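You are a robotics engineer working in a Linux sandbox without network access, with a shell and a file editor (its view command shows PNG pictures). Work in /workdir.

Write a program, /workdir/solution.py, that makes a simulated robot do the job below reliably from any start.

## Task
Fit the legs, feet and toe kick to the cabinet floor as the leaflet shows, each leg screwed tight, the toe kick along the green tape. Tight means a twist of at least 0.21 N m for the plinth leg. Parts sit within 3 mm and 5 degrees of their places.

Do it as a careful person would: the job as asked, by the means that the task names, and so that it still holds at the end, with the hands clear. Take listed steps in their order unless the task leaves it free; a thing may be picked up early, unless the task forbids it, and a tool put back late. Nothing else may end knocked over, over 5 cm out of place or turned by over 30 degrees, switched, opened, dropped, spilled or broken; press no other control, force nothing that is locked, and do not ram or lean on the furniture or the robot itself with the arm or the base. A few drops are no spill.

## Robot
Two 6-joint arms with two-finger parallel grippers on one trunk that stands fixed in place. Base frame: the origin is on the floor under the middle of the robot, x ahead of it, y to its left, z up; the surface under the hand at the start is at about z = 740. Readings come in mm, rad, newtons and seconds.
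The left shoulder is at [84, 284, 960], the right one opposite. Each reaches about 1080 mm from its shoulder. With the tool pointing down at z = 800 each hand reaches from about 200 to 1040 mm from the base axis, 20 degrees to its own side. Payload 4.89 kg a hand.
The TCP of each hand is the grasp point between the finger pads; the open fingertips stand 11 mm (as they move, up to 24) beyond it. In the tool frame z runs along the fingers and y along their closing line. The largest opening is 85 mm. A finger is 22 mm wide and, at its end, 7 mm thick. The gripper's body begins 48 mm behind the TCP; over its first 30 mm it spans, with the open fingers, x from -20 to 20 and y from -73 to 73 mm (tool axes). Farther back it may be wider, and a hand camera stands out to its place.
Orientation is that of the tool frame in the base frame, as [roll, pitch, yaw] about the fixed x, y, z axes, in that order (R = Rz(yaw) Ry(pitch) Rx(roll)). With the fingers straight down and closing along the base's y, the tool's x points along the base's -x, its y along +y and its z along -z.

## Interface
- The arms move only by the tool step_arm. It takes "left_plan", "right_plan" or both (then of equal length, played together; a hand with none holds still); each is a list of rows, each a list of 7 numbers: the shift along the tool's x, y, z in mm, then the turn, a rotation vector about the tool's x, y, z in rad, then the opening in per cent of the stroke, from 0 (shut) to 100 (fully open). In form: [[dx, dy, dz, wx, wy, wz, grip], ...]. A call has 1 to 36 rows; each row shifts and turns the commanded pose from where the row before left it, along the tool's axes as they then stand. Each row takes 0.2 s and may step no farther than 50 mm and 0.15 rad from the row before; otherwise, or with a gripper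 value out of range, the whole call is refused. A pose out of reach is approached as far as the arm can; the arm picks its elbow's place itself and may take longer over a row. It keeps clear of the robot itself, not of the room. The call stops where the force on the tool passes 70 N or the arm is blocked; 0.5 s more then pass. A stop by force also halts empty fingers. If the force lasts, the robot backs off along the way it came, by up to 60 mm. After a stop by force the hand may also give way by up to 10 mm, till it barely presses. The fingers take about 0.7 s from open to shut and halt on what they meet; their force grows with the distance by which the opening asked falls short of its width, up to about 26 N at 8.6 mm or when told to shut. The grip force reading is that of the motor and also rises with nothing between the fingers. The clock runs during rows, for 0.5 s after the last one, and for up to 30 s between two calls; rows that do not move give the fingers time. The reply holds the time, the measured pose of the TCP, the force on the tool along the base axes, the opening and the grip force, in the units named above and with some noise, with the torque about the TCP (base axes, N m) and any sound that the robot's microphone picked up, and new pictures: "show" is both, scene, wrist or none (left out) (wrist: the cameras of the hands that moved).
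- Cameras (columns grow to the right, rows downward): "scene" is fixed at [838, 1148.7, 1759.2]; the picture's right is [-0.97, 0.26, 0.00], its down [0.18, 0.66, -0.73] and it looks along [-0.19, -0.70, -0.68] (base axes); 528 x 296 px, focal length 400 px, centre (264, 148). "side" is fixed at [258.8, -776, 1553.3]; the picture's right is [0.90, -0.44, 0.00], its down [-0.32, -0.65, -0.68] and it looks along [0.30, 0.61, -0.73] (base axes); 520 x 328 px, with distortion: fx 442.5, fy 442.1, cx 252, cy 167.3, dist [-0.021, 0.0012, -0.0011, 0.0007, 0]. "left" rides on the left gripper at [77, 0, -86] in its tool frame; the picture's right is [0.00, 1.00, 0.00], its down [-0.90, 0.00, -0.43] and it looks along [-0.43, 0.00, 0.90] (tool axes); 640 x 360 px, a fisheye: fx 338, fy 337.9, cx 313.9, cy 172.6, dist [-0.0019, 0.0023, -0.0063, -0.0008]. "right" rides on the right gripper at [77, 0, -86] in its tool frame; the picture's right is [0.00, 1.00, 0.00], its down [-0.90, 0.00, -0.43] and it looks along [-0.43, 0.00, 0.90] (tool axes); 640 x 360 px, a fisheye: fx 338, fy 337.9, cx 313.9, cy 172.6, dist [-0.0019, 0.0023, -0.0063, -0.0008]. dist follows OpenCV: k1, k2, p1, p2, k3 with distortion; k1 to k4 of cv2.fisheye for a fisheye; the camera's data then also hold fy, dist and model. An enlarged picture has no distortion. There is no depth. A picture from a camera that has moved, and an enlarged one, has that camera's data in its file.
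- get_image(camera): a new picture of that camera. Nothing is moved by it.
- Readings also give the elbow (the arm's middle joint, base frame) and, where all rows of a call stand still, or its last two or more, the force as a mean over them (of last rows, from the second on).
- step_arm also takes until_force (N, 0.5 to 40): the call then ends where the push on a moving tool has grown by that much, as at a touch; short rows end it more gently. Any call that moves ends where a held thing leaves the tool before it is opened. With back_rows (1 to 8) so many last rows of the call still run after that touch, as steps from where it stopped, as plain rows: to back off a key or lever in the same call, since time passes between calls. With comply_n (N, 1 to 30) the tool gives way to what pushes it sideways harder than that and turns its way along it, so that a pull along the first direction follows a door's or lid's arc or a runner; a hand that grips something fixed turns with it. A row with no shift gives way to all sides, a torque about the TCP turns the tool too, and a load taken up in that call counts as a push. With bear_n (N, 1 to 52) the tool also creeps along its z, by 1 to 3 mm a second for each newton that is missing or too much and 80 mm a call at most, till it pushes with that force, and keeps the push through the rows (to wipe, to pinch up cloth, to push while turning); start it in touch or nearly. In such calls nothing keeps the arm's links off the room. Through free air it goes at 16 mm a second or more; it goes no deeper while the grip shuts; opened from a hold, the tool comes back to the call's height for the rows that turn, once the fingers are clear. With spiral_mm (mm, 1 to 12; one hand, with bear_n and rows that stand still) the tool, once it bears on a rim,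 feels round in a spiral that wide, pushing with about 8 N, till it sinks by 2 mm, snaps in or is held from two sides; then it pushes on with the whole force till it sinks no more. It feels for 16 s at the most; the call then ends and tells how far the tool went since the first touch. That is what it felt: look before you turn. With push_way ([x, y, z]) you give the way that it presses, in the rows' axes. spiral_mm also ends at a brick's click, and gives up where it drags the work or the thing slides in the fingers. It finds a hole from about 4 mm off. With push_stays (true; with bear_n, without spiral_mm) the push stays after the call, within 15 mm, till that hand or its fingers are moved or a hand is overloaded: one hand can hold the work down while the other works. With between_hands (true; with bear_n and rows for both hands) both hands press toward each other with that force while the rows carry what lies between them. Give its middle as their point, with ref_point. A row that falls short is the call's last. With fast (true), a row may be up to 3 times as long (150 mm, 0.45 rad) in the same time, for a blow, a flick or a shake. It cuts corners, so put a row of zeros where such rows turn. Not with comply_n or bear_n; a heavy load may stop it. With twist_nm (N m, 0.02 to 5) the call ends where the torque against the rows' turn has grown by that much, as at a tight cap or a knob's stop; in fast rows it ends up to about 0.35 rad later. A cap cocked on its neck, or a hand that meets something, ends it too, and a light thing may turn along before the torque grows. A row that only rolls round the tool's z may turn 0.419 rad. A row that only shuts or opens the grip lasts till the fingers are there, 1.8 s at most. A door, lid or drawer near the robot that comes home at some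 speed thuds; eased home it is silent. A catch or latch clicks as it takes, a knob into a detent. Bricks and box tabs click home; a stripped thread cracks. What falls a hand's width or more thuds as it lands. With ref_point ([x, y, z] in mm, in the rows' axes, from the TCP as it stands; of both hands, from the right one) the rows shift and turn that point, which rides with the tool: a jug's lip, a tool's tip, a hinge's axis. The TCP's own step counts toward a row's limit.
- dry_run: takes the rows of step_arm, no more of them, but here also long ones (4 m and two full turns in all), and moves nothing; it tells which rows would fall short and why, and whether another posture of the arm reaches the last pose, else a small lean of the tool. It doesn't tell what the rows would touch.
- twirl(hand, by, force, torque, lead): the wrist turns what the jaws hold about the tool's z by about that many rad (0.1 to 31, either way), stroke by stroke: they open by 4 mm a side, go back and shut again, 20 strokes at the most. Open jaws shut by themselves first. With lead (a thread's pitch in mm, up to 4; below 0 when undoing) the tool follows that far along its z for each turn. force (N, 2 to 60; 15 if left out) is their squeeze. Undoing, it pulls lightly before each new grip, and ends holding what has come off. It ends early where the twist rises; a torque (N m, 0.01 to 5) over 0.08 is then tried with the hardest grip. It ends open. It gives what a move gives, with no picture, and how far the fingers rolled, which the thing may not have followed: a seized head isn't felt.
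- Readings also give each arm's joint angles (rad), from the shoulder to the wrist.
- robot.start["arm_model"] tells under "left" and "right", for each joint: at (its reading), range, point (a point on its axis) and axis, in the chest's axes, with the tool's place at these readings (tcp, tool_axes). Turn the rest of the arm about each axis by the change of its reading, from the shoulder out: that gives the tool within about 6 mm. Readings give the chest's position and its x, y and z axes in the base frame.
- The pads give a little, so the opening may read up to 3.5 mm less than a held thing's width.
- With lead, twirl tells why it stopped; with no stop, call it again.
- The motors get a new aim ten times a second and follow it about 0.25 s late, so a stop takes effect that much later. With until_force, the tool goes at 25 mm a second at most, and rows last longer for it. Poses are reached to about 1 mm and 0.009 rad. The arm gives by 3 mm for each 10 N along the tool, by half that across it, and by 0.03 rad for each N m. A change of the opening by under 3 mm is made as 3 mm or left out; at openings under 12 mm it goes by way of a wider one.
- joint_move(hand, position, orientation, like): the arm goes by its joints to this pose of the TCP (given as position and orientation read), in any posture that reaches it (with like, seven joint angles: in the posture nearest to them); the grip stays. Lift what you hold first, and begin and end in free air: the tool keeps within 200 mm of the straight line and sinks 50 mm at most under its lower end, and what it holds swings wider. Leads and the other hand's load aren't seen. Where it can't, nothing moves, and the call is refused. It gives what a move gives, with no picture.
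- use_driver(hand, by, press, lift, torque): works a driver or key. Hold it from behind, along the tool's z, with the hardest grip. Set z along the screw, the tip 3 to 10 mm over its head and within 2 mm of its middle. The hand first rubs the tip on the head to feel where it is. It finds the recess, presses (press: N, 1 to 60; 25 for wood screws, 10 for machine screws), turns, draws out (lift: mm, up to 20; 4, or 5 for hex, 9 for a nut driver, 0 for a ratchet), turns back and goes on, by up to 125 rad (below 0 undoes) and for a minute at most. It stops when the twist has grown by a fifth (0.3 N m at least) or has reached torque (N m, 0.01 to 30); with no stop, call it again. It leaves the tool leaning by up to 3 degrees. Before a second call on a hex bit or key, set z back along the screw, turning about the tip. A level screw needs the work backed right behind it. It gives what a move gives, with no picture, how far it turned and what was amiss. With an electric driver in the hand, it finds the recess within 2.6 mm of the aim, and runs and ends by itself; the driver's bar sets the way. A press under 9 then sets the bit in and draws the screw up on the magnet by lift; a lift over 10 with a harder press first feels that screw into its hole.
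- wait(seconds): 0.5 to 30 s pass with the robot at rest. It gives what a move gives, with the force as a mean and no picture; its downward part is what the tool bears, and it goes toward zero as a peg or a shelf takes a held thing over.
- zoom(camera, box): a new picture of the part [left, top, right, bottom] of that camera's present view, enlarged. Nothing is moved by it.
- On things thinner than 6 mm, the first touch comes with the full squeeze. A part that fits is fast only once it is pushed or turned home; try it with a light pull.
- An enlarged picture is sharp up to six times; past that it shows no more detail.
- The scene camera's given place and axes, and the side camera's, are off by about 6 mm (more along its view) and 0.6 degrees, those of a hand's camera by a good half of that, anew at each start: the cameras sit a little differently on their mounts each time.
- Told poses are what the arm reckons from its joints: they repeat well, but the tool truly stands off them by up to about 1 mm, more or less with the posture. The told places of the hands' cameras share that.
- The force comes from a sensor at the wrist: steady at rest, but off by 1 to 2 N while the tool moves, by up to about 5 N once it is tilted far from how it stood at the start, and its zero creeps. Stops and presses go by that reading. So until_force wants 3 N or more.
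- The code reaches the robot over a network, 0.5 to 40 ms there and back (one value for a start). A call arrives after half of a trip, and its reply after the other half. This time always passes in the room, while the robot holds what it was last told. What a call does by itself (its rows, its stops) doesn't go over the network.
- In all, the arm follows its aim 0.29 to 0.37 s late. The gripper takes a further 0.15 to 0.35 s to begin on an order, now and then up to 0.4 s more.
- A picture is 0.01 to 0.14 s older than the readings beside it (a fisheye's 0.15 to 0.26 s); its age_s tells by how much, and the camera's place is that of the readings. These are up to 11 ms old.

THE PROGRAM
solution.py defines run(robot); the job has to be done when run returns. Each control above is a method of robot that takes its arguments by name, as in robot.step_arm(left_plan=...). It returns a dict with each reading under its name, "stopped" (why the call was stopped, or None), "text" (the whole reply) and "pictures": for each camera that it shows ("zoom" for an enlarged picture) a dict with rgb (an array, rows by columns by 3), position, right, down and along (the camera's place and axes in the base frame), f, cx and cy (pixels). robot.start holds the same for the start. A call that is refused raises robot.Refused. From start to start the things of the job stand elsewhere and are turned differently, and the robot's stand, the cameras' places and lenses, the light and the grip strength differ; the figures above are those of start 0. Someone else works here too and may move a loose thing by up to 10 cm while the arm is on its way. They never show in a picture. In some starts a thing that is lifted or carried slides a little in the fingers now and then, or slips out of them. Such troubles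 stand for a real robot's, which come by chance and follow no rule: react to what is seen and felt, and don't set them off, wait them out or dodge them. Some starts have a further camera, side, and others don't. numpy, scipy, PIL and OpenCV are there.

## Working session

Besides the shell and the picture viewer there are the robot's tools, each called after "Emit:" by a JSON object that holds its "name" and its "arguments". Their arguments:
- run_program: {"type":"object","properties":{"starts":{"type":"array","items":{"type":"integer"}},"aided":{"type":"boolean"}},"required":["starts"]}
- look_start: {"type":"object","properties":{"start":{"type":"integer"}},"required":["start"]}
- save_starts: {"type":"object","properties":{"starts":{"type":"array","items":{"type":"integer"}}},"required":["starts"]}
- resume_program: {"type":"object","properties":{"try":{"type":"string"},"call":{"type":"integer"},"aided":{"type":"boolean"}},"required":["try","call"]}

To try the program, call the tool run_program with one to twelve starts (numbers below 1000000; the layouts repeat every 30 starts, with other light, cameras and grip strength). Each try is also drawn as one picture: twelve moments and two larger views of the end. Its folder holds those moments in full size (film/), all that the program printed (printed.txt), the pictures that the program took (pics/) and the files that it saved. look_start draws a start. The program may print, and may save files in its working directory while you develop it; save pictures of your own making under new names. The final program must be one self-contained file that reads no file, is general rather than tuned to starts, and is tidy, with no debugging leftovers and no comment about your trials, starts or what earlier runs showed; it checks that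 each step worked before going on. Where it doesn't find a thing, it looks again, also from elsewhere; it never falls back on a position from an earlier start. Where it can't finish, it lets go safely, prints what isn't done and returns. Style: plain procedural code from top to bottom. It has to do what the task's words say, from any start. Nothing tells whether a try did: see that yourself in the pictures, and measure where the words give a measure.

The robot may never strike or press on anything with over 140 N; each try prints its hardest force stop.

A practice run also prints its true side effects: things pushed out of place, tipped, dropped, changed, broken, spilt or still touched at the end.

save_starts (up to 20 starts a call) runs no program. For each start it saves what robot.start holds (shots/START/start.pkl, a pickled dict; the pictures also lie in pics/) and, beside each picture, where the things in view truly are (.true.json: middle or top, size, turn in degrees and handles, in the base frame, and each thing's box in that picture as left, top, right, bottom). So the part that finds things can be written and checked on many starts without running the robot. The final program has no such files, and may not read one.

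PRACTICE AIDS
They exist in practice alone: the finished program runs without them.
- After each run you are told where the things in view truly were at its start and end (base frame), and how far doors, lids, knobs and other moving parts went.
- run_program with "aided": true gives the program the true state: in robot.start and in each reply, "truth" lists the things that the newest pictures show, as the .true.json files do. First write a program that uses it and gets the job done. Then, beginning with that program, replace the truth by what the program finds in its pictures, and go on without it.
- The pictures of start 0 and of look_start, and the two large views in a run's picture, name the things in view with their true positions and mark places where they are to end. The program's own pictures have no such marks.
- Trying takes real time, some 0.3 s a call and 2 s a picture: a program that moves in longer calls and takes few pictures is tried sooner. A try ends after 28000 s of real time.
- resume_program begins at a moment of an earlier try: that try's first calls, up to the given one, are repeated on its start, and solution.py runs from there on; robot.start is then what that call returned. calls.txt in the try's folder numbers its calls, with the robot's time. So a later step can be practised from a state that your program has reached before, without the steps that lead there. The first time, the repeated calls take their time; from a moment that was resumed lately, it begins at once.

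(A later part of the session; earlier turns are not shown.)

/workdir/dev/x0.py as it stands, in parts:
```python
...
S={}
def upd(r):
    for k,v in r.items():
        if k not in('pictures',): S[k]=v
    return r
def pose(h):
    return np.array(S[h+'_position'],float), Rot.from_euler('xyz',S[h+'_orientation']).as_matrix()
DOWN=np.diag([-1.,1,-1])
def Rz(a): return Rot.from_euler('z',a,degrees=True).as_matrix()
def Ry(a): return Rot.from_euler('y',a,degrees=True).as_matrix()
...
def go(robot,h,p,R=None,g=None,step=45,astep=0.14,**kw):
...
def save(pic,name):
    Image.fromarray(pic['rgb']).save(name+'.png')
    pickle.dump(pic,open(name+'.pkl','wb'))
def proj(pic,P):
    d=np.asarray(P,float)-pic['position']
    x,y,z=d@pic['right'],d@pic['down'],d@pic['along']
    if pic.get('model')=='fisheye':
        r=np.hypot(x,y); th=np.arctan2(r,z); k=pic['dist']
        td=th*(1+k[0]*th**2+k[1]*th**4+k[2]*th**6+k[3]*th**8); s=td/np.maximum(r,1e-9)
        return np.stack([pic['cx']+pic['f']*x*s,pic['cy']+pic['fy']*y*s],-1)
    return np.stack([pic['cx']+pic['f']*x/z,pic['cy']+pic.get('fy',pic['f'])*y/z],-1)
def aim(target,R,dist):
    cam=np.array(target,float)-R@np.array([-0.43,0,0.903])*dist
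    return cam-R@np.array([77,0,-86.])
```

Emit:
{"name": "run_program", "arguments": {"starts": [0], "aided": true}}

```text
start 0: the program ran to its end; ended at 5 s after 8 calls; force stops 0; side effects: none; picture: runs/003_start0/film.png
truly, at the start (base frame, mm): leg socket middle [548.0, 372.0, 753.0], turned -118.0 degrees; glide foot middle [735.0, 74.0, 757.0], turned -63.0 degrees; leg socket middle [488.0, 499.0, 753.0], turned 143.0 degrees; glide foot middle [885.0, -194.0, 757.0], turned 4.0 degrees; leg socket middle [628.0, 573.0, 753.0], turned -53.0 degrees; glide foot middle [734.0, -73.0, 757.0], turned 101.0 degrees; leg socket middle [353.0, 324.0, 753.0], turned 154.0 degrees; glide foot middle [688.0, -484.0, 757.0], turned -102.0 degrees; toe kick hanger middle [453.0, -200.0, 748.0], turned 113.0 degrees; toe kick hanger middle [547.0, -271.0, 748.0], turned -79.0 degrees; toe kick board middle [640.0, -361.0, 794.0], turned 180.0 degrees; plinth leg middle [379.0, 62.0, 756.0], turned -78.0 degrees; plinth leg middle [634.0, 339.0, 756.0], turned 72.0 degrees; plinth leg middle [533.0, 292.0, 756.0], turned 155.0 degrees; plinth leg middle [772.0, 245.0, 756.0], turned 64.0 degrees
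truly, at the end (base frame, mm): leg socket middle [548.0, 372.0, 753.0], turned -118.0 degrees; glide foot middle [735.0, 74.0, 757.0], turned -63.0 degrees; leg socket middle [488.0, 499.0, 753.0], turned 143.0 degrees; glide foot middle [885.0, -194.0, 757.0], turned 4.0 degrees; leg socket middle [628.0, 573.0, 753.0], turned -53.0 degrees; glide foot middle [734.0, -73.0, 757.0], turned 101.0 degrees; leg socket middle [353.0, 324.0, 753.0], turned 154.0 degrees; glide foot middle [688.0, -484.0, 757.0], turned -102.0 degrees; toe kick hanger middle [453.0, -200.0, 748.0], turned 113.0 degrees; toe kick hanger middle [547.0, -271.0, 748.0], turned -79.0 degrees; toe kick board middle [640.0, -361.0, 794.0], turned 180.0 degrees; plinth leg middle [379.0, 62.0, 756.0], turned -78.0 degrees; plinth leg middle [634.0, 339.0, 756.0], turned 72.0 degrees; plinth leg middle [533.0, 292.0, 756.0], turned 155.0 degrees; plinth leg middle [772.0, 245.0, 756.0], turned 64.0 degrees; cabinet leg leaflet middle [960.0, 78.0, 873.0], turned -90.0 degrees
0.0, 1.909, 1.805, 1.571, -0.03]
right_elbow: [14.9, -412.2, 1383.1]
left joints allow a turn about the tool's z of: [3.316, -2.618]
chest position: [-0.2, -0.0, 959.8]
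chest axes: [[1.0, -0.0001, 0.0], [0.0001, 1.0, 0.0001], [0.0, -0.0001, 1.0]]
dict_keys(['stopped', 'text', 't', 'left_position', 'left_orientation', 'left_force', 'left_moment', 'left_gripper_width', 'left_grip_force', 'left_joint angles', 'left_elbow', 'right_position', 'right_orientation', 'right_force', 'right_moment', 'right_gripper_width', 'right_grip_force', 'right_joint angles', 'right_elbow', "left joints allow a turn about the tool's z of", 'chest position', 'chest axes', 'truth', 'pictures'])
3.73 times; it has an f, cx and cy of its own (640, 640, 3) {'position': array([ 631.1,   80.3, 1086.6]), 'right': array([-1.3e-03,  1.0e+00,  2.0e-04]), 'down': array([5.655e-01, 6.000e-04, 8.248e-01]), 'along': array([ 0.8248,  0.0012, -0.5655]), 'f': 1259.9, 'cx': 804.2, 'cy': 572.6, 'age_s': 0.229}
4.30 times; it has an f, cx and cy of its own (640, 640, 3) {'position': array([ 631.1,   80.4, 1086.4]), 'right': array([-1.2e-03,  1.0e+00, -5.0e-04]), 'down': array([0.565 , 0.0012, 0.8251]), 'along': array([ 8.251e-01,  7.000e-04, -5.650e-01]), 'f': 1452.9, 'cx': 291.3, 'cy': 584.6, 'age_s': 0.212}
3.61 times; it has an f, cx and cy of its own (640, 640, 3) {'position': array([ 631.1,   80.5, 1086.3]), 'right': array([-1.3e-03,  1.0e+00, -7.0e-04]), 'down': array([0.5649, 0.0014, 0.8252]), 'along': array([ 8.252e-01,  7.000e-04, -5.649e-01]), 'f': 1219.1, 'cx': -204.4, 'cy': 569.0, 'age_s': 0.228}
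3.75 times; it has an f, cx and cy of its own (640, 640, 3) {'position': array([ 631.1,   80.5, 1086.3]), 'right': array([-1.3e-03,  1.0e+00, -7.0e-04]), 'down': array([0.5648, 0.0014, 0.8252]), 'along': array([ 8.252e-01,  6.000e-04, -5.648e-01]), 'f': 1267.7, 'cx': 805.2, 'cy': 89.0, 'age_s': 0.221}
4.32 times; it has an f, cx and cy of its own (640, 640, 3) {'position': array([ 631.1,   80.5, 1086.3]), 'right': array([-1.3e-03,  1.0e+00, -7.0e-04]), 'down': array([0.5648, 0.0014, 0.8252]), 'along': array([ 8.252e-01,  7.000e-04, -5.648e-01]), 'f': 1458.7, 'cx': 291.2, 'cy': 78.4, 'age_s': 0.214}
3.63 times; it has an f, cx and cy of its own (640, 640, 3) {'position': array([ 631.1,   80.5, 1086.3]), 'right': array([-1.2e-03,  1.0e+00, -7.0e-04]), 'down': array([0.5648, 0.0013, 0.8252]), 'along': array([ 8.252e-01,  6.000e-04, -5.648e-01]), 'f': 1226.5, 'cx': -205.6, 'cy': 92.4, 'age_s': 0.24}
```

```bash
cd /workdir; ls -R runs/003_start0 | head -70; head -c 3000 runs/003_start0/printed.txt; cat runs/003_start0/calls.txt | cut -c1-300
```

```text
runs/003_start0:
calls.txt
film
film.png
leaf.pkl
leaf.png
leaf0.pkl
leaf0.png
leaf1.pkl
leaf1.png
leaf2.pkl
leaf2.png
leaf3.pkl
leaf3.png
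leaf4.pkl
leaf4.png
leaf5.pkl
leaf5.png
pics
printed.txt
solution.py

runs/003_start0/film:
00_0s.png
01_0s.png
02_0s.png
03_5s.png
04_5s.png
05_5s.png
06_5s.png
07_5s.png
08_5s.png
09_5s.png
10_5s.png
11_5s.png

runs/003_start0/pics:
000_left.json
000_left.png
000_right.json
000_right.png
000_scene.json
000_scene.png
000_side.json
000_side.png
002_left.json
002_left.png
003_zoom.json
003_zoom.png
004_zoom.json
004_zoom.png
005_zoom.json
005_zoom.png
006_zoom.json
006_zoom.png
007_zoom.json
007_zoom.png
009_zoom.json
009_zoom.png
/workdir/runs/003_start0 ['.link', 'solution.py', 'printed.txt', 'pics']
['Refused', 'start']
[{'name': 'leg socket', 'centre': [548.0, 372.0, 753.0], 'size': [72.0, 46.0, 27.0], 'yaw': -118.0, 'tilt': 0, 'foot_top_z': [740.0, 767.0]}, {'name': 'glide foot', 'centre': [735.0, 74.0, 757.0], 'size': [50.0, 50.0, 34.0], 'yaw': -63.0, 'tilt': 0, 'foot_top_z': [740.0, 774.0]}, {'name': 'leg socket', 'centre': [488.0, 499.0, 753.0], 'size': [72.0, 46.0, 27.0], 'yaw': 143.0, 'tilt': 0, 'foot_top_z': [740.0, 767.0]}, {'name': 'glide foot', 'centre': [885.0, -194.0, 757.0], 'size': [50.0, 50.0, 34.0], 'yaw': 4.0, 'tilt': 0, 'foot_top_z': [740.0, 774.0]}, {'name': 'leg socket', 'centre': [628.0, 573.0, 753.0], 'size': [72.0, 46.0, 27.0], 'yaw': -53.0, 'tilt': 0, 'foot_top_z': [740.0, 767.0]}, {'name': 'glide foot', 'centre': [734.0, -73.0, 757.0], 'size': [50.0, 50.0, 34.0], 'yaw': 101.0, 'tilt': 0, 'foot_top_z': [740.0, 774.0]}, {'name': 'leg socket', 'centre': [353.0, 324.0, 753.0], 'size': [72.0, 46.0, 27.0], 'yaw': 154.0, 'tilt': 0, 'foot_top_z': [740.0, 767.0]}, {'name': 'glide foot', 'centre': [688.0, -484.0, 757.0], 'size': [50.0, 50.0, 34.0], 'yaw': -102.0, 'tilt': 0, 'foot_top_z': [740.0, 774.0]}, {'name': 'toe kick hanger', 'centre': [453.0, -200.0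, 748.0], 'size': [43.0, 65.0, 16.0], 'yaw': 113.0, 'tilt': 0, 'foot_top_z': [740.0, 756.0]}, {'name': 'toe kick hanger', 'centre': [547.0, -271.0, 748.0], 'size': [43.0, 65.0, 16.0], 'yaw': -79.0, 'tilt': 0, 'foot_top_z': [740.0, 756.0]}, {'name': 'toe kick board', 'centre': [640.0, -361.0, 794.0], 'size': [360.0, 31.0, 100.0], 'yaw': 180.0, 'tilt': 0, 'foot_top_z': [744.0, 844.0]}, {'name': 'plinth leg', 'centre': [379.0, 62.0, 756.0], 'size': [32.0, 32.0, 86.0], 'yaw': -78.0, 'tilt': 90, 'foot_top_z': [740.0, 772.0]}, {'name': 'plinth leg', 'centre': [634.0, 339.0, 756.0], 'size': [32.0, 32.0, 86.0], 'yaw': 72.0, 'tilt': 90, 'foot_top_z': [740.0, 772.0]}, {'name': 'plinth leg', 'centre': [533.0, 292.0, 756.0], 'size': [32.0, 32.0, 86.0], 'yaw': 155.0, 'tilt': 90, 'foot_top_z': [740.0, 772.0]}, {'name': 'plinth leg', 'centre': [772.0, 245.0, 756.0], 'size': [32.0, 32.0, 86.0], 'yaw': 64.0, 'tilt': 90, 'foot_top_z': [740.0, 772.0]}]
t: 4.0
left_position: [739.8, 80.2, 1050.8]
left_orientation: [3.14, 0.524, -3.14]
left_force: [-1.1, 1.1, 0.6]
left_moment: [-0.17, -0.05, -0.14]
left_gripper_width: 85.3
left_grip_force: 0.1
left_joint angles: [0.34, 0.445, 0.0, 1.466, 2.409, 1.74, 0.3]
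left_elbow: [229.9, 352.0, 1344.0]
right_position: [500.5, -299.6, 1050.1]
right_orientation: [-3.141, 0.0, 3.141]
right_force: [0.5, 0.1, -0.1]
right_moment: [-0.01, 0.07, 0.0]
right_gripper_width: 85.3
right_grip_force: 0.1
right_joint angles: [-0.031, -0.106, 0.0, 1.909, 1.805, 1.571, -0.03]
right_elbow: [14.9, -412.2, 1383.1]
left joints allow a turn about the tool's z of: [3.316, -2.618]
chest position: [-0.2, -0.0, 959.8]
chest axes: [[1.0, -0.0001, 0.0], [0.0001, 1.0, 0.0001], [0.0, -0.0001, 1.0]]
dict_keys(['stoppe1 1.7 s step_arm
2 4.0 s step_arm
3 4.2 s zoom
4 4.5 s zoom
5 4.7 s zoom
6 5.0 s zoom
7 5.2 s zoom
8 5.5 s zoom
```

```bash
cd /workdir; cat > dev/mont.py <<'E'
import sys
from PIL import Image, ImageDraw
def mont(out,files,cols,rot=0,scale=1.0,label=True):
    ims=[Image.open(f).convert('RGB').rotate(rot) for f in files]
    ims=[i.resize((int(i.width*scale),int(i.height*scale)),Image.LANCZOS) for i in ims]
    w=max(i.width for i in ims);h=max(i.height for i in ims)
    W=Image.new('RGB',(w*cols,h*((len(ims)+cols-1)//cols)))
    for k,i in enumerate(ims):
        if label: ImageDraw.Draw(i).text((3,3),files[k].split('/')[-1][:-4],fill=(255,0,0))
        W.paste(i,((k%cols)*w,(k//cols)*h))
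    W.save(out)
if __name__=='__main__':
    mont(sys.argv[1],sys.argv[5:],int(sys.argv[2]),int(sys.argv[3]),float(sys.argv[4]))
E
cd runs/003_start0; python3 ../../dev/mont.py ../../tmp/m.png 3 180 1 leaf5.png leaf4.png leaf3.png leaf2.png leaf1.png leaf0.png
```

```text
(no output)
```

View /workdir/tmp/m.png

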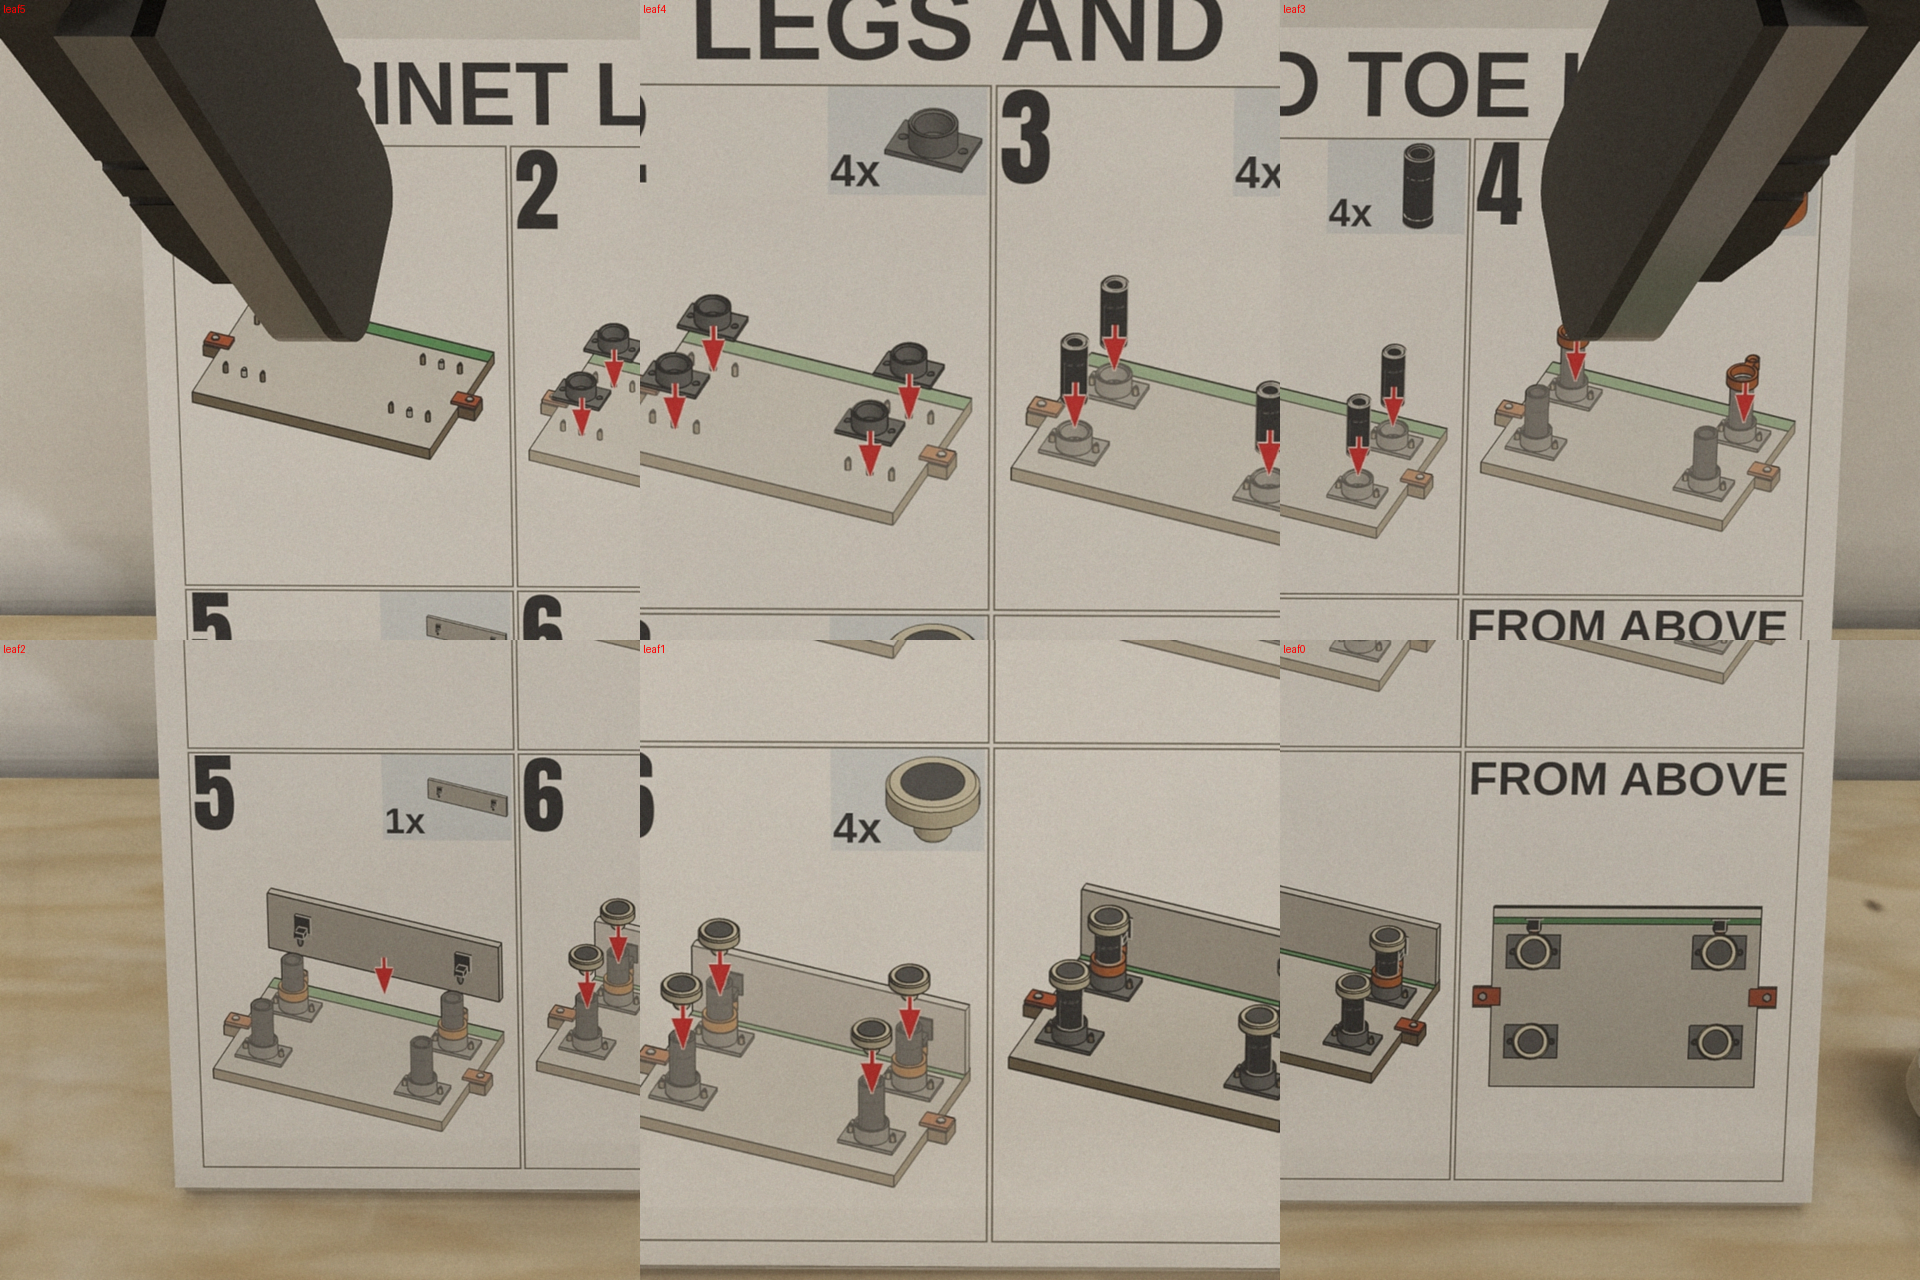

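```bash
cd /workdir; cat >> dev/x0.py <<'E'
def zoomat(robot,h,P,half,name,pic=None):
    p,R=pose(h)
    cam=dict(position=p+R@np.array([77,0,-86.]),right=R@np.array([0,1.,0]),down=R@np.array([-0.903,0,-0.4297]),along=R@np.array([-0.4297,0,0.903]),f=338.,fy=337.9,cx=313.9,cy=172.6,dist=[-0.0019,0.0023,-0.0063,-0.0008],model='fisheye')
    u=proj(cam,P); s=half/np.linalg.norm(np.array(P)-cam['position'])*338
    z=robot.zoom(camera=h,box=[float(u[0]-s),float(u[1]-s),float(u[0]+s),float(u[1]+s)])
    print(name,z['text'],z['pictures']['zoom']['rgb'].shape)
    save(z['pictures']['zoom'],name)
    return z['pictures']['zoom']
E
cat dev/x0.py > solution.py; cat >> solution.py <<'E'
def run(robot):
    upd(robot.start)
    go(robot,'right',[500,-350,1050],DOWN)
    R=Ry(-25)@DOWN
    for k,P in enumerate([[985,30,935],[985,-70,935],[935,225,800],[935,-70,800],[935,30,800]]):
        go(robot,'left',aim(P,R,250),R)
        zoomat(robot,'left',P,60,f'leaf{k}')
    def view(h,P,yaw,pitch,dist,half,name):
        R=Rz(yaw)@Ry(25.4-pitch)@DOWN
        t=aim(P,R,dist)
        p,R0=pose(h)
        if p[2]<930: go(robot,h,[p[0],p[1],940],R0)
        go(robot,h,[t[0],t[1],max(t[2],940)],R)
        go(robot,h,t,R)
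        zoomat(robot,h,P,half,name)
    view('left',[548,372,753],0,0,220,45,'sock_top')
    view('left',[548,372,753],-28,45,260,45,'sock_obl')
    view('left',[533,292,756],-25,50,280,50,'leg_a')
    view('left',[533,292,756],155,50,280,50,'leg_b')
    view('left',[533,292,756],65,0,220,50,'leg_top')
    view('left',[580,80,756],0,0,420,190,'floor')
    view('left',[640,200,756],0,45,280,50,'studs')
    go(robot,'left',[500,350,1050],DOWN)
    view('right',[453,-200,748],0,0,220,40,'hang_top')
    view('right',[453,-200,748],113,50,280,40,'hang_obl')
    view('right',[734,-73,757],0,55,300,40,'foot_obl')
    view('right',[734,-73,757],0,0,220,40,'foot_top')
    view('right',[640,-361,794],-90,45,420,200,'board')
    view('right',[520,-361,800],-90,50,300,40,'clip')
    view('right',[520,-361,800],-10,50,300,40,'clip2')
    view('right',[520,-351,800],0,0,260,40,'clip3')
E
```

```text
(no output)
```

Emit:
{"name": "run_program", "arguments": {"starts": [0], "aided": true}}

```text
start 0: the program ran to its end; ended at 86 s after 65 calls; force stops 0; side effects: none; picture: runs/004_start0/film.png
truly, at the start (base frame, mm): leg socket middle [548.0, 372.0, 753.0], turned -118.0 degrees; glide foot middle [735.0, 74.0, 757.0], turned -63.0 degrees; leg socket middle [488.0, 499.0, 753.0], turned 143.0 degrees; glide foot middle [885.0, -194.0, 757.0], turned 4.0 degrees; leg socket middle [628.0, 573.0, 753.0], turned -53.0 degrees; glide foot middle [734.0, -73.0, 757.0], turned 101.0 degrees; leg socket middle [353.0, 324.0, 753.0], turned 154.0 degrees; glide foot middle [688.0, -484.0, 757.0], turned -102.0 degrees; toe kick hanger middle [453.0, -200.0, 748.0], turned 113.0 degrees; toe kick hanger middle [547.0, -271.0, 748.0], turned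 -79.0 degrees; toe kick board middle [640.0, -361.0, 794.0], turned 180.0 degrees; plinth leg middle [379.0, 62.0, 756.0], turned -78.0 degrees; plinth leg middle [634.0, 339.0, 756.0], turned 72.0 degrees; plinth leg middle [533.0, 292.0, 756.0], turned 155.0 degrees; plinth leg middle [772.0, 245.0, 756.0], turned 64.0 degrees
truly, at the end (base frame, mm): leg socket middle [548.0, 372.0, 753.0], turned -118.0 degrees; glide foot middle [735.0, 74.0, 757.0], turned -63.0 degrees; leg socket middle [488.0, 499.0, 753.0], turned 143.0 degrees; glide foot middle [885.0, -194.0, 757.0], turned 4.0 degrees; leg socket middle [628.0, 573.0, 753.0], turned -53.0 degrees; glide foot middle [734.0, -73.0, 757.0], turned 101.0 degrees; leg socket middle [353.0, 324.0, 753.0], turned 154.0 degrees; glide foot middle [688.0, -484.0, 757.0], turned -102.0 degrees; toe kick hanger middle [453.0, -200.0, 748.0], turned 113.0 degrees; toe kick hanger middle [547.0, -271.0, 748.0], turned -79.0 degrees; toe kick board middle [640.0, -361.0, 794.0], turned 180.0 degrees; plinth leg middle [379.0, 62.0, 756.0], turned -78.0 degrees; plinth leg middle [634.0, 339.0, 756.0], turned 72.0 degrees; plinth leg middle [533.0, 292.0, 756.0], turned 155.0 degrees; plinth leg middle [772.0, 245.0, 756.0], turned 64.0 degrees
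leaf0 3.79 times; it has an f, cx and cy of its own (640, 640, 3)
leaf1 3.76 times; it has an f, cx and cy of its own (640, 640, 3)
leaf2 3.78 times; it has an f, cx and cy of its own (640, 640, 3)
leaf3 3.81 times; it has an f, cx and cy of its own (640, 640, 3)
leaf4 3.80 times; it has an f, cx and cy of its own (640, 640, 3)
sock_top 4.49 times; it has an f, cx and cy of its own (640, 640, 3)
sock_obl 5.36 times; it has an f, cx and cy of its own (640, 640, 3)
leg_a 5.17 times; it has an f, cx and cy of its own (640, 640, 3)
leg_b 4.96 times; it has an f, cx and cy of its own (640, 640, 3)
leg_top 4.98 times; it has an f, cx and cy of its own (640, 640, 3)
floor 1.80 times; it has an f, cx and cy of its own (640, 640, 3)
studs 5.19 times; it has an f, cx and cy of its own (640, 640, 3)
hang_top 5.09 times; it has an f, cx and cy of its own (640, 640, 3)
hang_obl 6.53 times; it has an f, cx and cy of its own (640, 640, 3)
foot_obl 7.02 times; it has an f, cx and cy of its own (640, 640, 3)
foot_top 5.08 times; it has an f, cx and cy of its own (640, 640, 3)
board 1.68 times; it has an f, cx and cy of its own (640, 640, 3)
clip 7.01 times; it has an f, cx and cy of its own (640, 640, 3)
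clip2 7.02 times; it has an f, cx and cy of its own (640, 640, 3)
clip3 6.05 times; it has an f, cx and cy of its own (640, 640, 3)
```

```bash
cd /workdir/runs/004_start0; python3 ../../dev/mont.py ../../tmp/m.png 3 180 0.8 leaf?.png floor.png;  python3 ../../dev/mont.py ../../tmp/m2.png 3 180 0.8 sock_top.png sock_obl.png leg_a.png leg_b.png leg_top.png studs.png; python3 ../../dev/mont.py ../../tmp/m3.png 4 180 0.7 hang_top.png hang_obl.png foot_obl.png foot_top.png board.png clip.png clip2.png clip3.png
```

```text
(no output)
```

View /workdir/tmp/m.png

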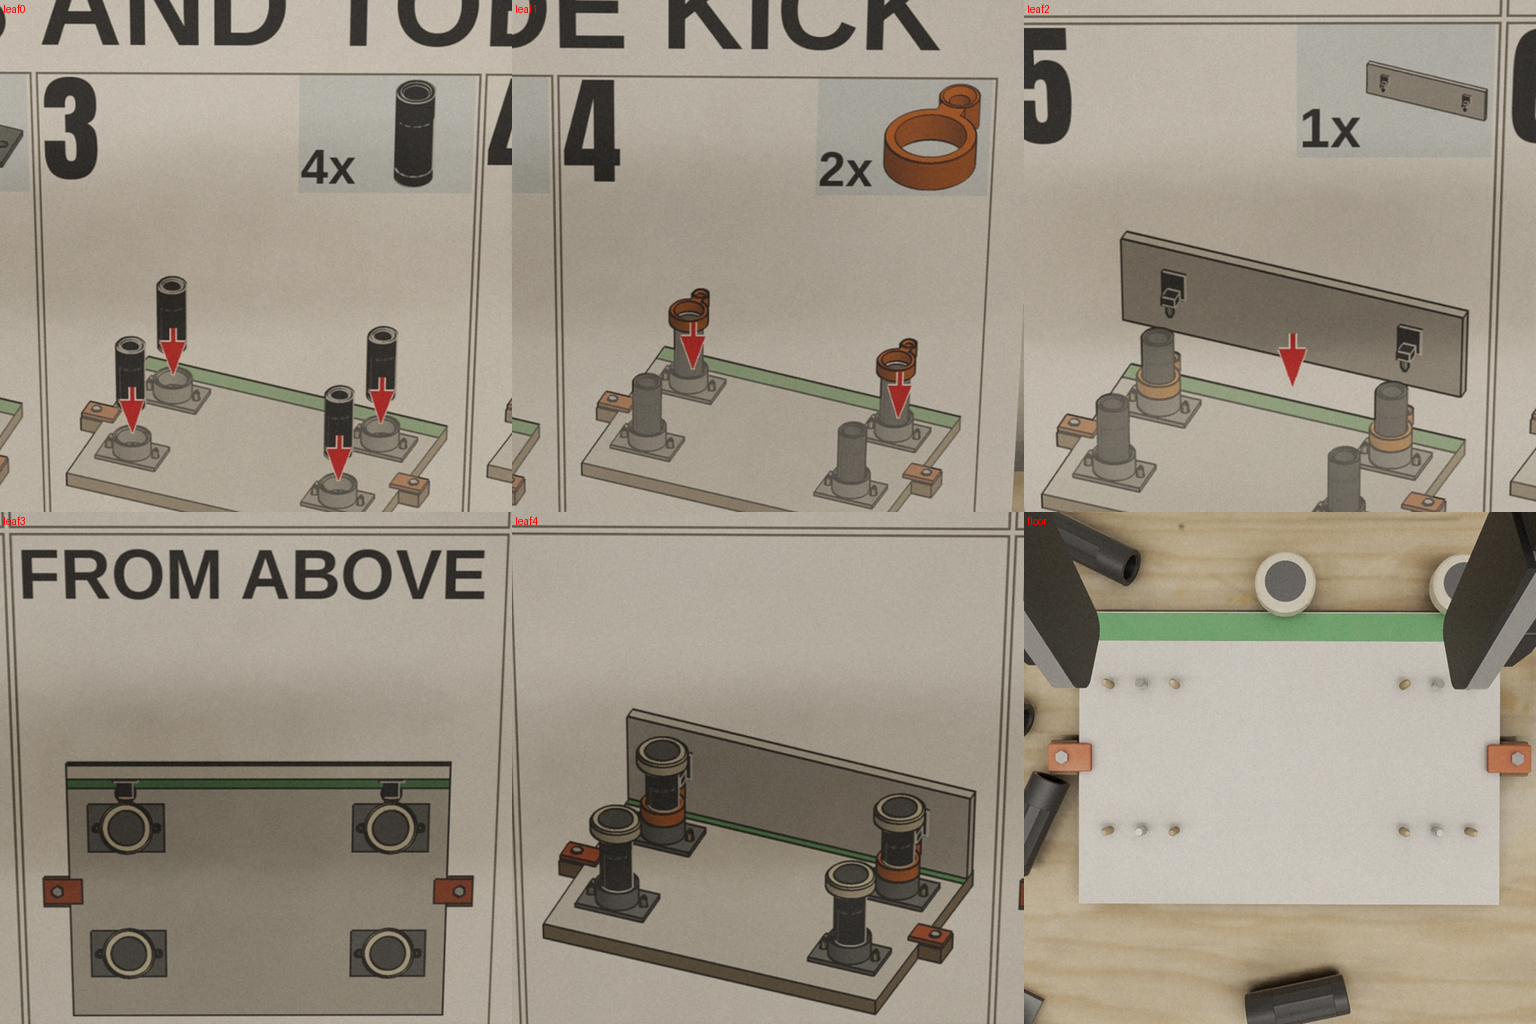

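View /workdir/tmp/m2.png

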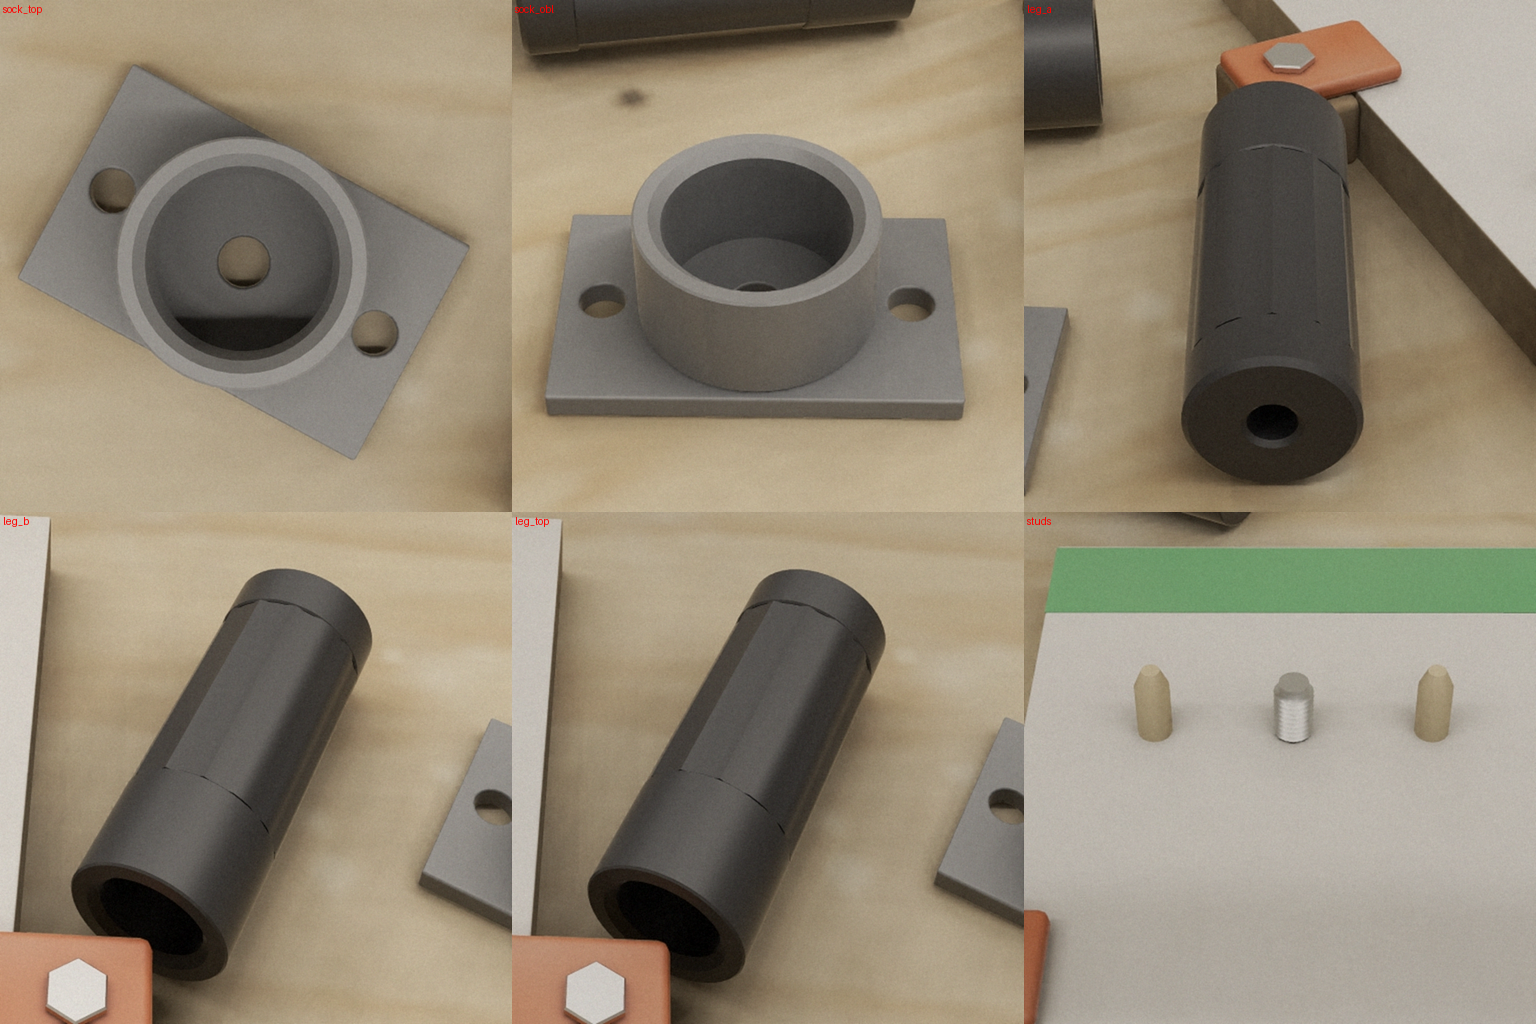

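View /workdir/tmp/m3.png

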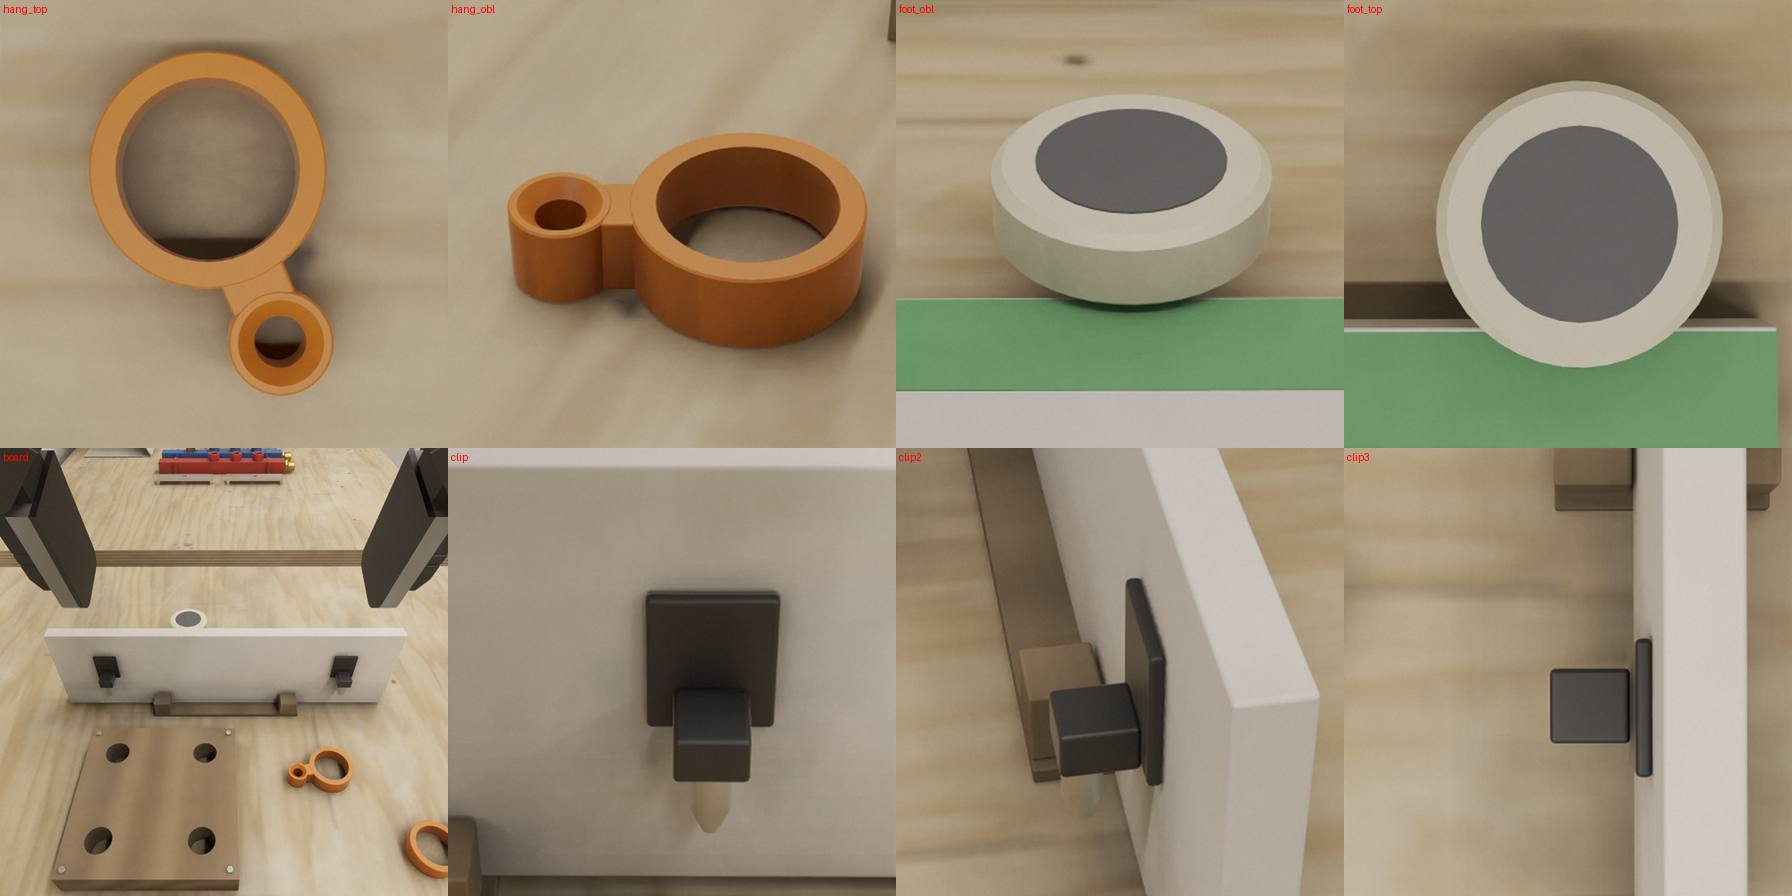

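```bash
cd /workdir; cat dev/x0.py > solution.py; cat >> solution.py <<'E'
def snap(robot,h,name,box=(134,0,494,360)):
    z=robot.zoom(camera=h,box=list(box))
    pic=z['pictures']['zoom']; pic['S']={k:v for k,v in S.items() if k not in('arm_model',)}
    print(name,pic['rgb'].shape,list(z.keys()))
    save(pic,name)
def run(robot):
    upd(robot.start)
    go(robot,'right',[550,-300,1100],DOWN)
    RR=Rz(90)@Ry(25.4-90)@DOWN
    RR=Rz(60)@Ry(25.4-90)@DOWN
    P=np.array([650,200,1100.])
    go(robot,'right',aim(P+[0,0,70],RR,380),RR)
    for nm,yaw,g in (('g_front_open',60,100),('g_front_50',60,60),('g_front_32',60,38),('g_side',-30,38)):
        go(robot,'left',P,Rz(yaw)@DOWN,g)
        r=upd(robot.wait(seconds=1)); print(r['text'])
        snap(robot,'right',nm,(214,72,414,272))
    snap(robot,'right','g_wide',(0,0,640,360))
    go(robot,'right',[500,-400,1100],DOWN)
    go(robot,'right',[400,-600,1100],DOWN)
    C=np.array([583,80,758.])
    for h in ('left','right'):
        k=0
        for yaw in (-135,-45,45,135):
            go(robot,h,C+[0,0,260],Rz(yaw)@DOWN,100)
            snap(robot,h,f'cal_{h}{k}',(134,0,494,300));k+=1
            print(S[h+'_position'],S[h+'_orientation'],S[h+'_joint angles'])
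            r=upd(robot.wait(seconds=0.5))
            print(S[h+'_position'],S[h+'_orientation'],S[h+'_joint angles'])
            snap(robot,h,f'cal_{h}{k}',(134,0,494,300));k+=1
        go(robot,h,C+[0,0,260],DOWN,100)
        for dx in (-63,63):
            for dy in (-126,126):
                T=C+[dx,dy,0]
                go(robot,h,T+[0,0,100],DOWN)
                r=upd(robot.wait(seconds=0.5))
                snap(robot,h,f'cal_{h}{k}',(234,90,394,230));k+=1
        for yaw,pit in ((0,-25),(90,-25),(-90,-25),(0,25)):
            R=Rz(yaw)@Ry(pit)@DOWN
            go(robot,h,C+[0,0,260],DOWN,100)
            go(robot,h,aim(C,R,400),R)
            r=upd(robot.wait(seconds=0.5))
            snap(robot,h,f'cal_{h}{k}',(134,0,494,300));k+=1
        go(robot,h,[400,600*(1 if h=='left' else -1),1100],DOWN)
E
```

```text
(no output)
```

Emit:
{"name": "run_program", "arguments": {"starts": [0], "aided": true}}

```text
start 0: the program ran to its end; ended at 155 s after 109 calls; force stops 0; side effects: none; picture: runs/005_start0/film.png
truly, at the start (base frame, mm): leg socket middle [548.0, 372.0, 753.0], turned -118.0 degrees; glide foot middle [735.0, 74.0, 757.0], turned -63.0 degrees; leg socket middle [488.0, 499.0, 753.0], turned 143.0 degrees; glide foot middle [885.0, -194.0, 757.0], turned 4.0 degrees; leg socket middle [628.0, 573.0, 753.0], turned -53.0 degrees; glide foot middle [734.0, -73.0, 757.0], turned 101.0 degrees; leg socket middle [353.0, 324.0, 753.0], turned 154.0 degrees; glide foot middle [688.0, -484.0, 757.0], turned -102.0 degrees; toe kick hanger middle [453.0, -200.0, 748.0], turned 113.0 degrees; toe kick hanger middle [547.0, -271.0, 748.0], turned -79.0 degrees; toe kick board middle [640.0, -361.0, 794.0],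 turned 180.0 degrees; plinth leg middle [379.0, 62.0, 756.0], turned -78.0 degrees; plinth leg middle [634.0, 339.0, 756.0], turned 72.0 degrees; plinth leg middle [533.0, 292.0, 756.0], turned 155.0 degrees; plinth leg middle [772.0, 245.0, 756.0], turned 64.0 degrees
truly, at the end (base frame, mm): leg socket middle [548.0, 372.0, 753.0], turned -118.0 degrees; glide foot middle [735.0, 74.0, 757.0], turned -63.0 degrees; leg socket middle [488.0, 499.0, 753.0], turned 143.0 degrees; glide foot middle [885.0, -194.0, 757.0], turned 4.0 degrees; leg socket middle [628.0, 573.0, 753.0], turned -53.0 degrees; glide foot middle [734.0, -73.0, 757.0], turned 101.0 degrees; leg socket middle [353.0, 324.0, 753.0], turned 154.0 degrees; glide foot middle [688.0, -484.0, 757.0], turned -102.0 degrees; toe kick hanger middle [453.0, -200.0, 748.0], turned 113.0 degrees; toe kick hanger middle [547.0, -271.0, 748.0], turned -79.0 degrees; toe kick board middle [640.0, -361.0, 794.0], turned 180.0 degrees; plinth leg middle [379.0, 62.0, 756.0], turned -78.0 degrees; plinth leg middle [634.0, 339.0, 756.0], turned 72.0 degrees; plinth leg middle [533.0, 292.0, 756.0], turned 155.0 degrees; plinth leg middle [772.0, 245.0, 756.0], turned 64.0 degrees
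nd cy of its own', 'truth', 'pictures']
[581.9, 80.3, 1016.8] [-3.14, 0.002, 0.791] [0.578, 0.555, 0.0, 1.176, 1.728, 1.569, 2.929]
[582.2, 79.9, 1016.9] [-3.138, 0.0, 0.792] [0.576, 0.553, 0.0, 1.178, 1.731, 1.567, 2.925]
cal_right1 (640, 640, 3) ['stopped', 'text', '1.44 times; it has an f, cx and cy of its own', 'truth', 'pictures']
cal_right2 (640, 640, 3) ['stopped', 'text', '1.44 times; it has an f, cx and cy of its own', 'truth', 'pictures']
[582.8, 79.6, 1017.9] [-3.14, 0.0, 2.351] [0.576, 0.555, 0.0, 1.173, 1.726, 1.571, 1.367]
[582.8, 79.6, 1017.9] [-3.14, 0.0, 2.351] [0.576, 0.555, 0.0, 1.173, 1.726, 1.571, 1.367]
cal_right3 (640, 640, 3) ['stopped', 'text', '1.44 times; it has an f, cx and cy of its own', 'truth', 'pictures']
cal_right4 (640, 640, 3) ['stopped', 'text', '1.44 times; it has an f, cx and cy of its own', 'truth', 'pictures']
[582.7, 79.6, 1018.0] [-3.141, 0.0, -2.358] [0.576, 0.555, 0.0, 1.173, 1.726, 1.571, -0.206]
[582.7, 79.6, 1018.0] [-3.141, 0.0, -2.36] [0.576, 0.555, 0.0, 1.173, 1.726, 1.571, -0.206]
cal_right5 (640, 640, 3) ['stopped', 'text', '1.44 times; it has an f, cx and cy of its own', 'truth', 'pictures']
cal_right6 (640, 640, 3) ['stopped', 'text', '1.44 times; it has an f, cx and cy of its own', 'truth', 'pictures']
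[582.7, 79.7, 1018.1] [3.14, 0.0, -0.778] [0.576, 0.555, 0.0, 1.171, 1.724, 1.571, -1.785]
[582.7, 79.7, 1018.2] [3.14, 0.0, -0.78] [0.576, 0.555, 0.0, 1.171, 1.726, 1.571, -1.785]
cal_right7 (640, 640, 3) ['stopped', 'text', '1.44 times; it has an f, cx and cy of its own', 'truth', 'pictures']
cal_right8 (640, 640, 3) ['stopped', 'text', '3.84 times; it has an f, cx and cy of its own', 'truth', 'pictures']
cal_right9 (640, 640, 3) ['stopped', 'text', '3.84 times; it has an f, cx and cy of its own', 'truth', 'pictures']
cal_right10 (640, 640, 3) ['stopped', 'text', '3.84 times; it has an f, cx and cy of its own', 'truth', 'pictures']
cal_right11 (640, 640, 3) ['stopped', 'text', '3.84 times; it has an f, cx and cy of its own', 'truth', 'pictures']
cal_right12 (640, 640, 3) ['stopped', 'text', '1.44 times; it has an f, cx and cy of its own', 'truth', 'pictures']
cal_right13 (640, 640, 3) ['stopped', 'text', '1.44 times; it has an f, cx and cy of its own', 'truth', 'pictures']
cal_right14 (640, 640, 3) ['stopped', 'text', '1.44 times; it has an f, cx and cy of its own', 'truth', 'pictures']
cal_right15 (640, 640, 3) ['stopped', 'text', '1.44 times; it has an f, cx and cy of its own', 'truth', 'pictures']
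```

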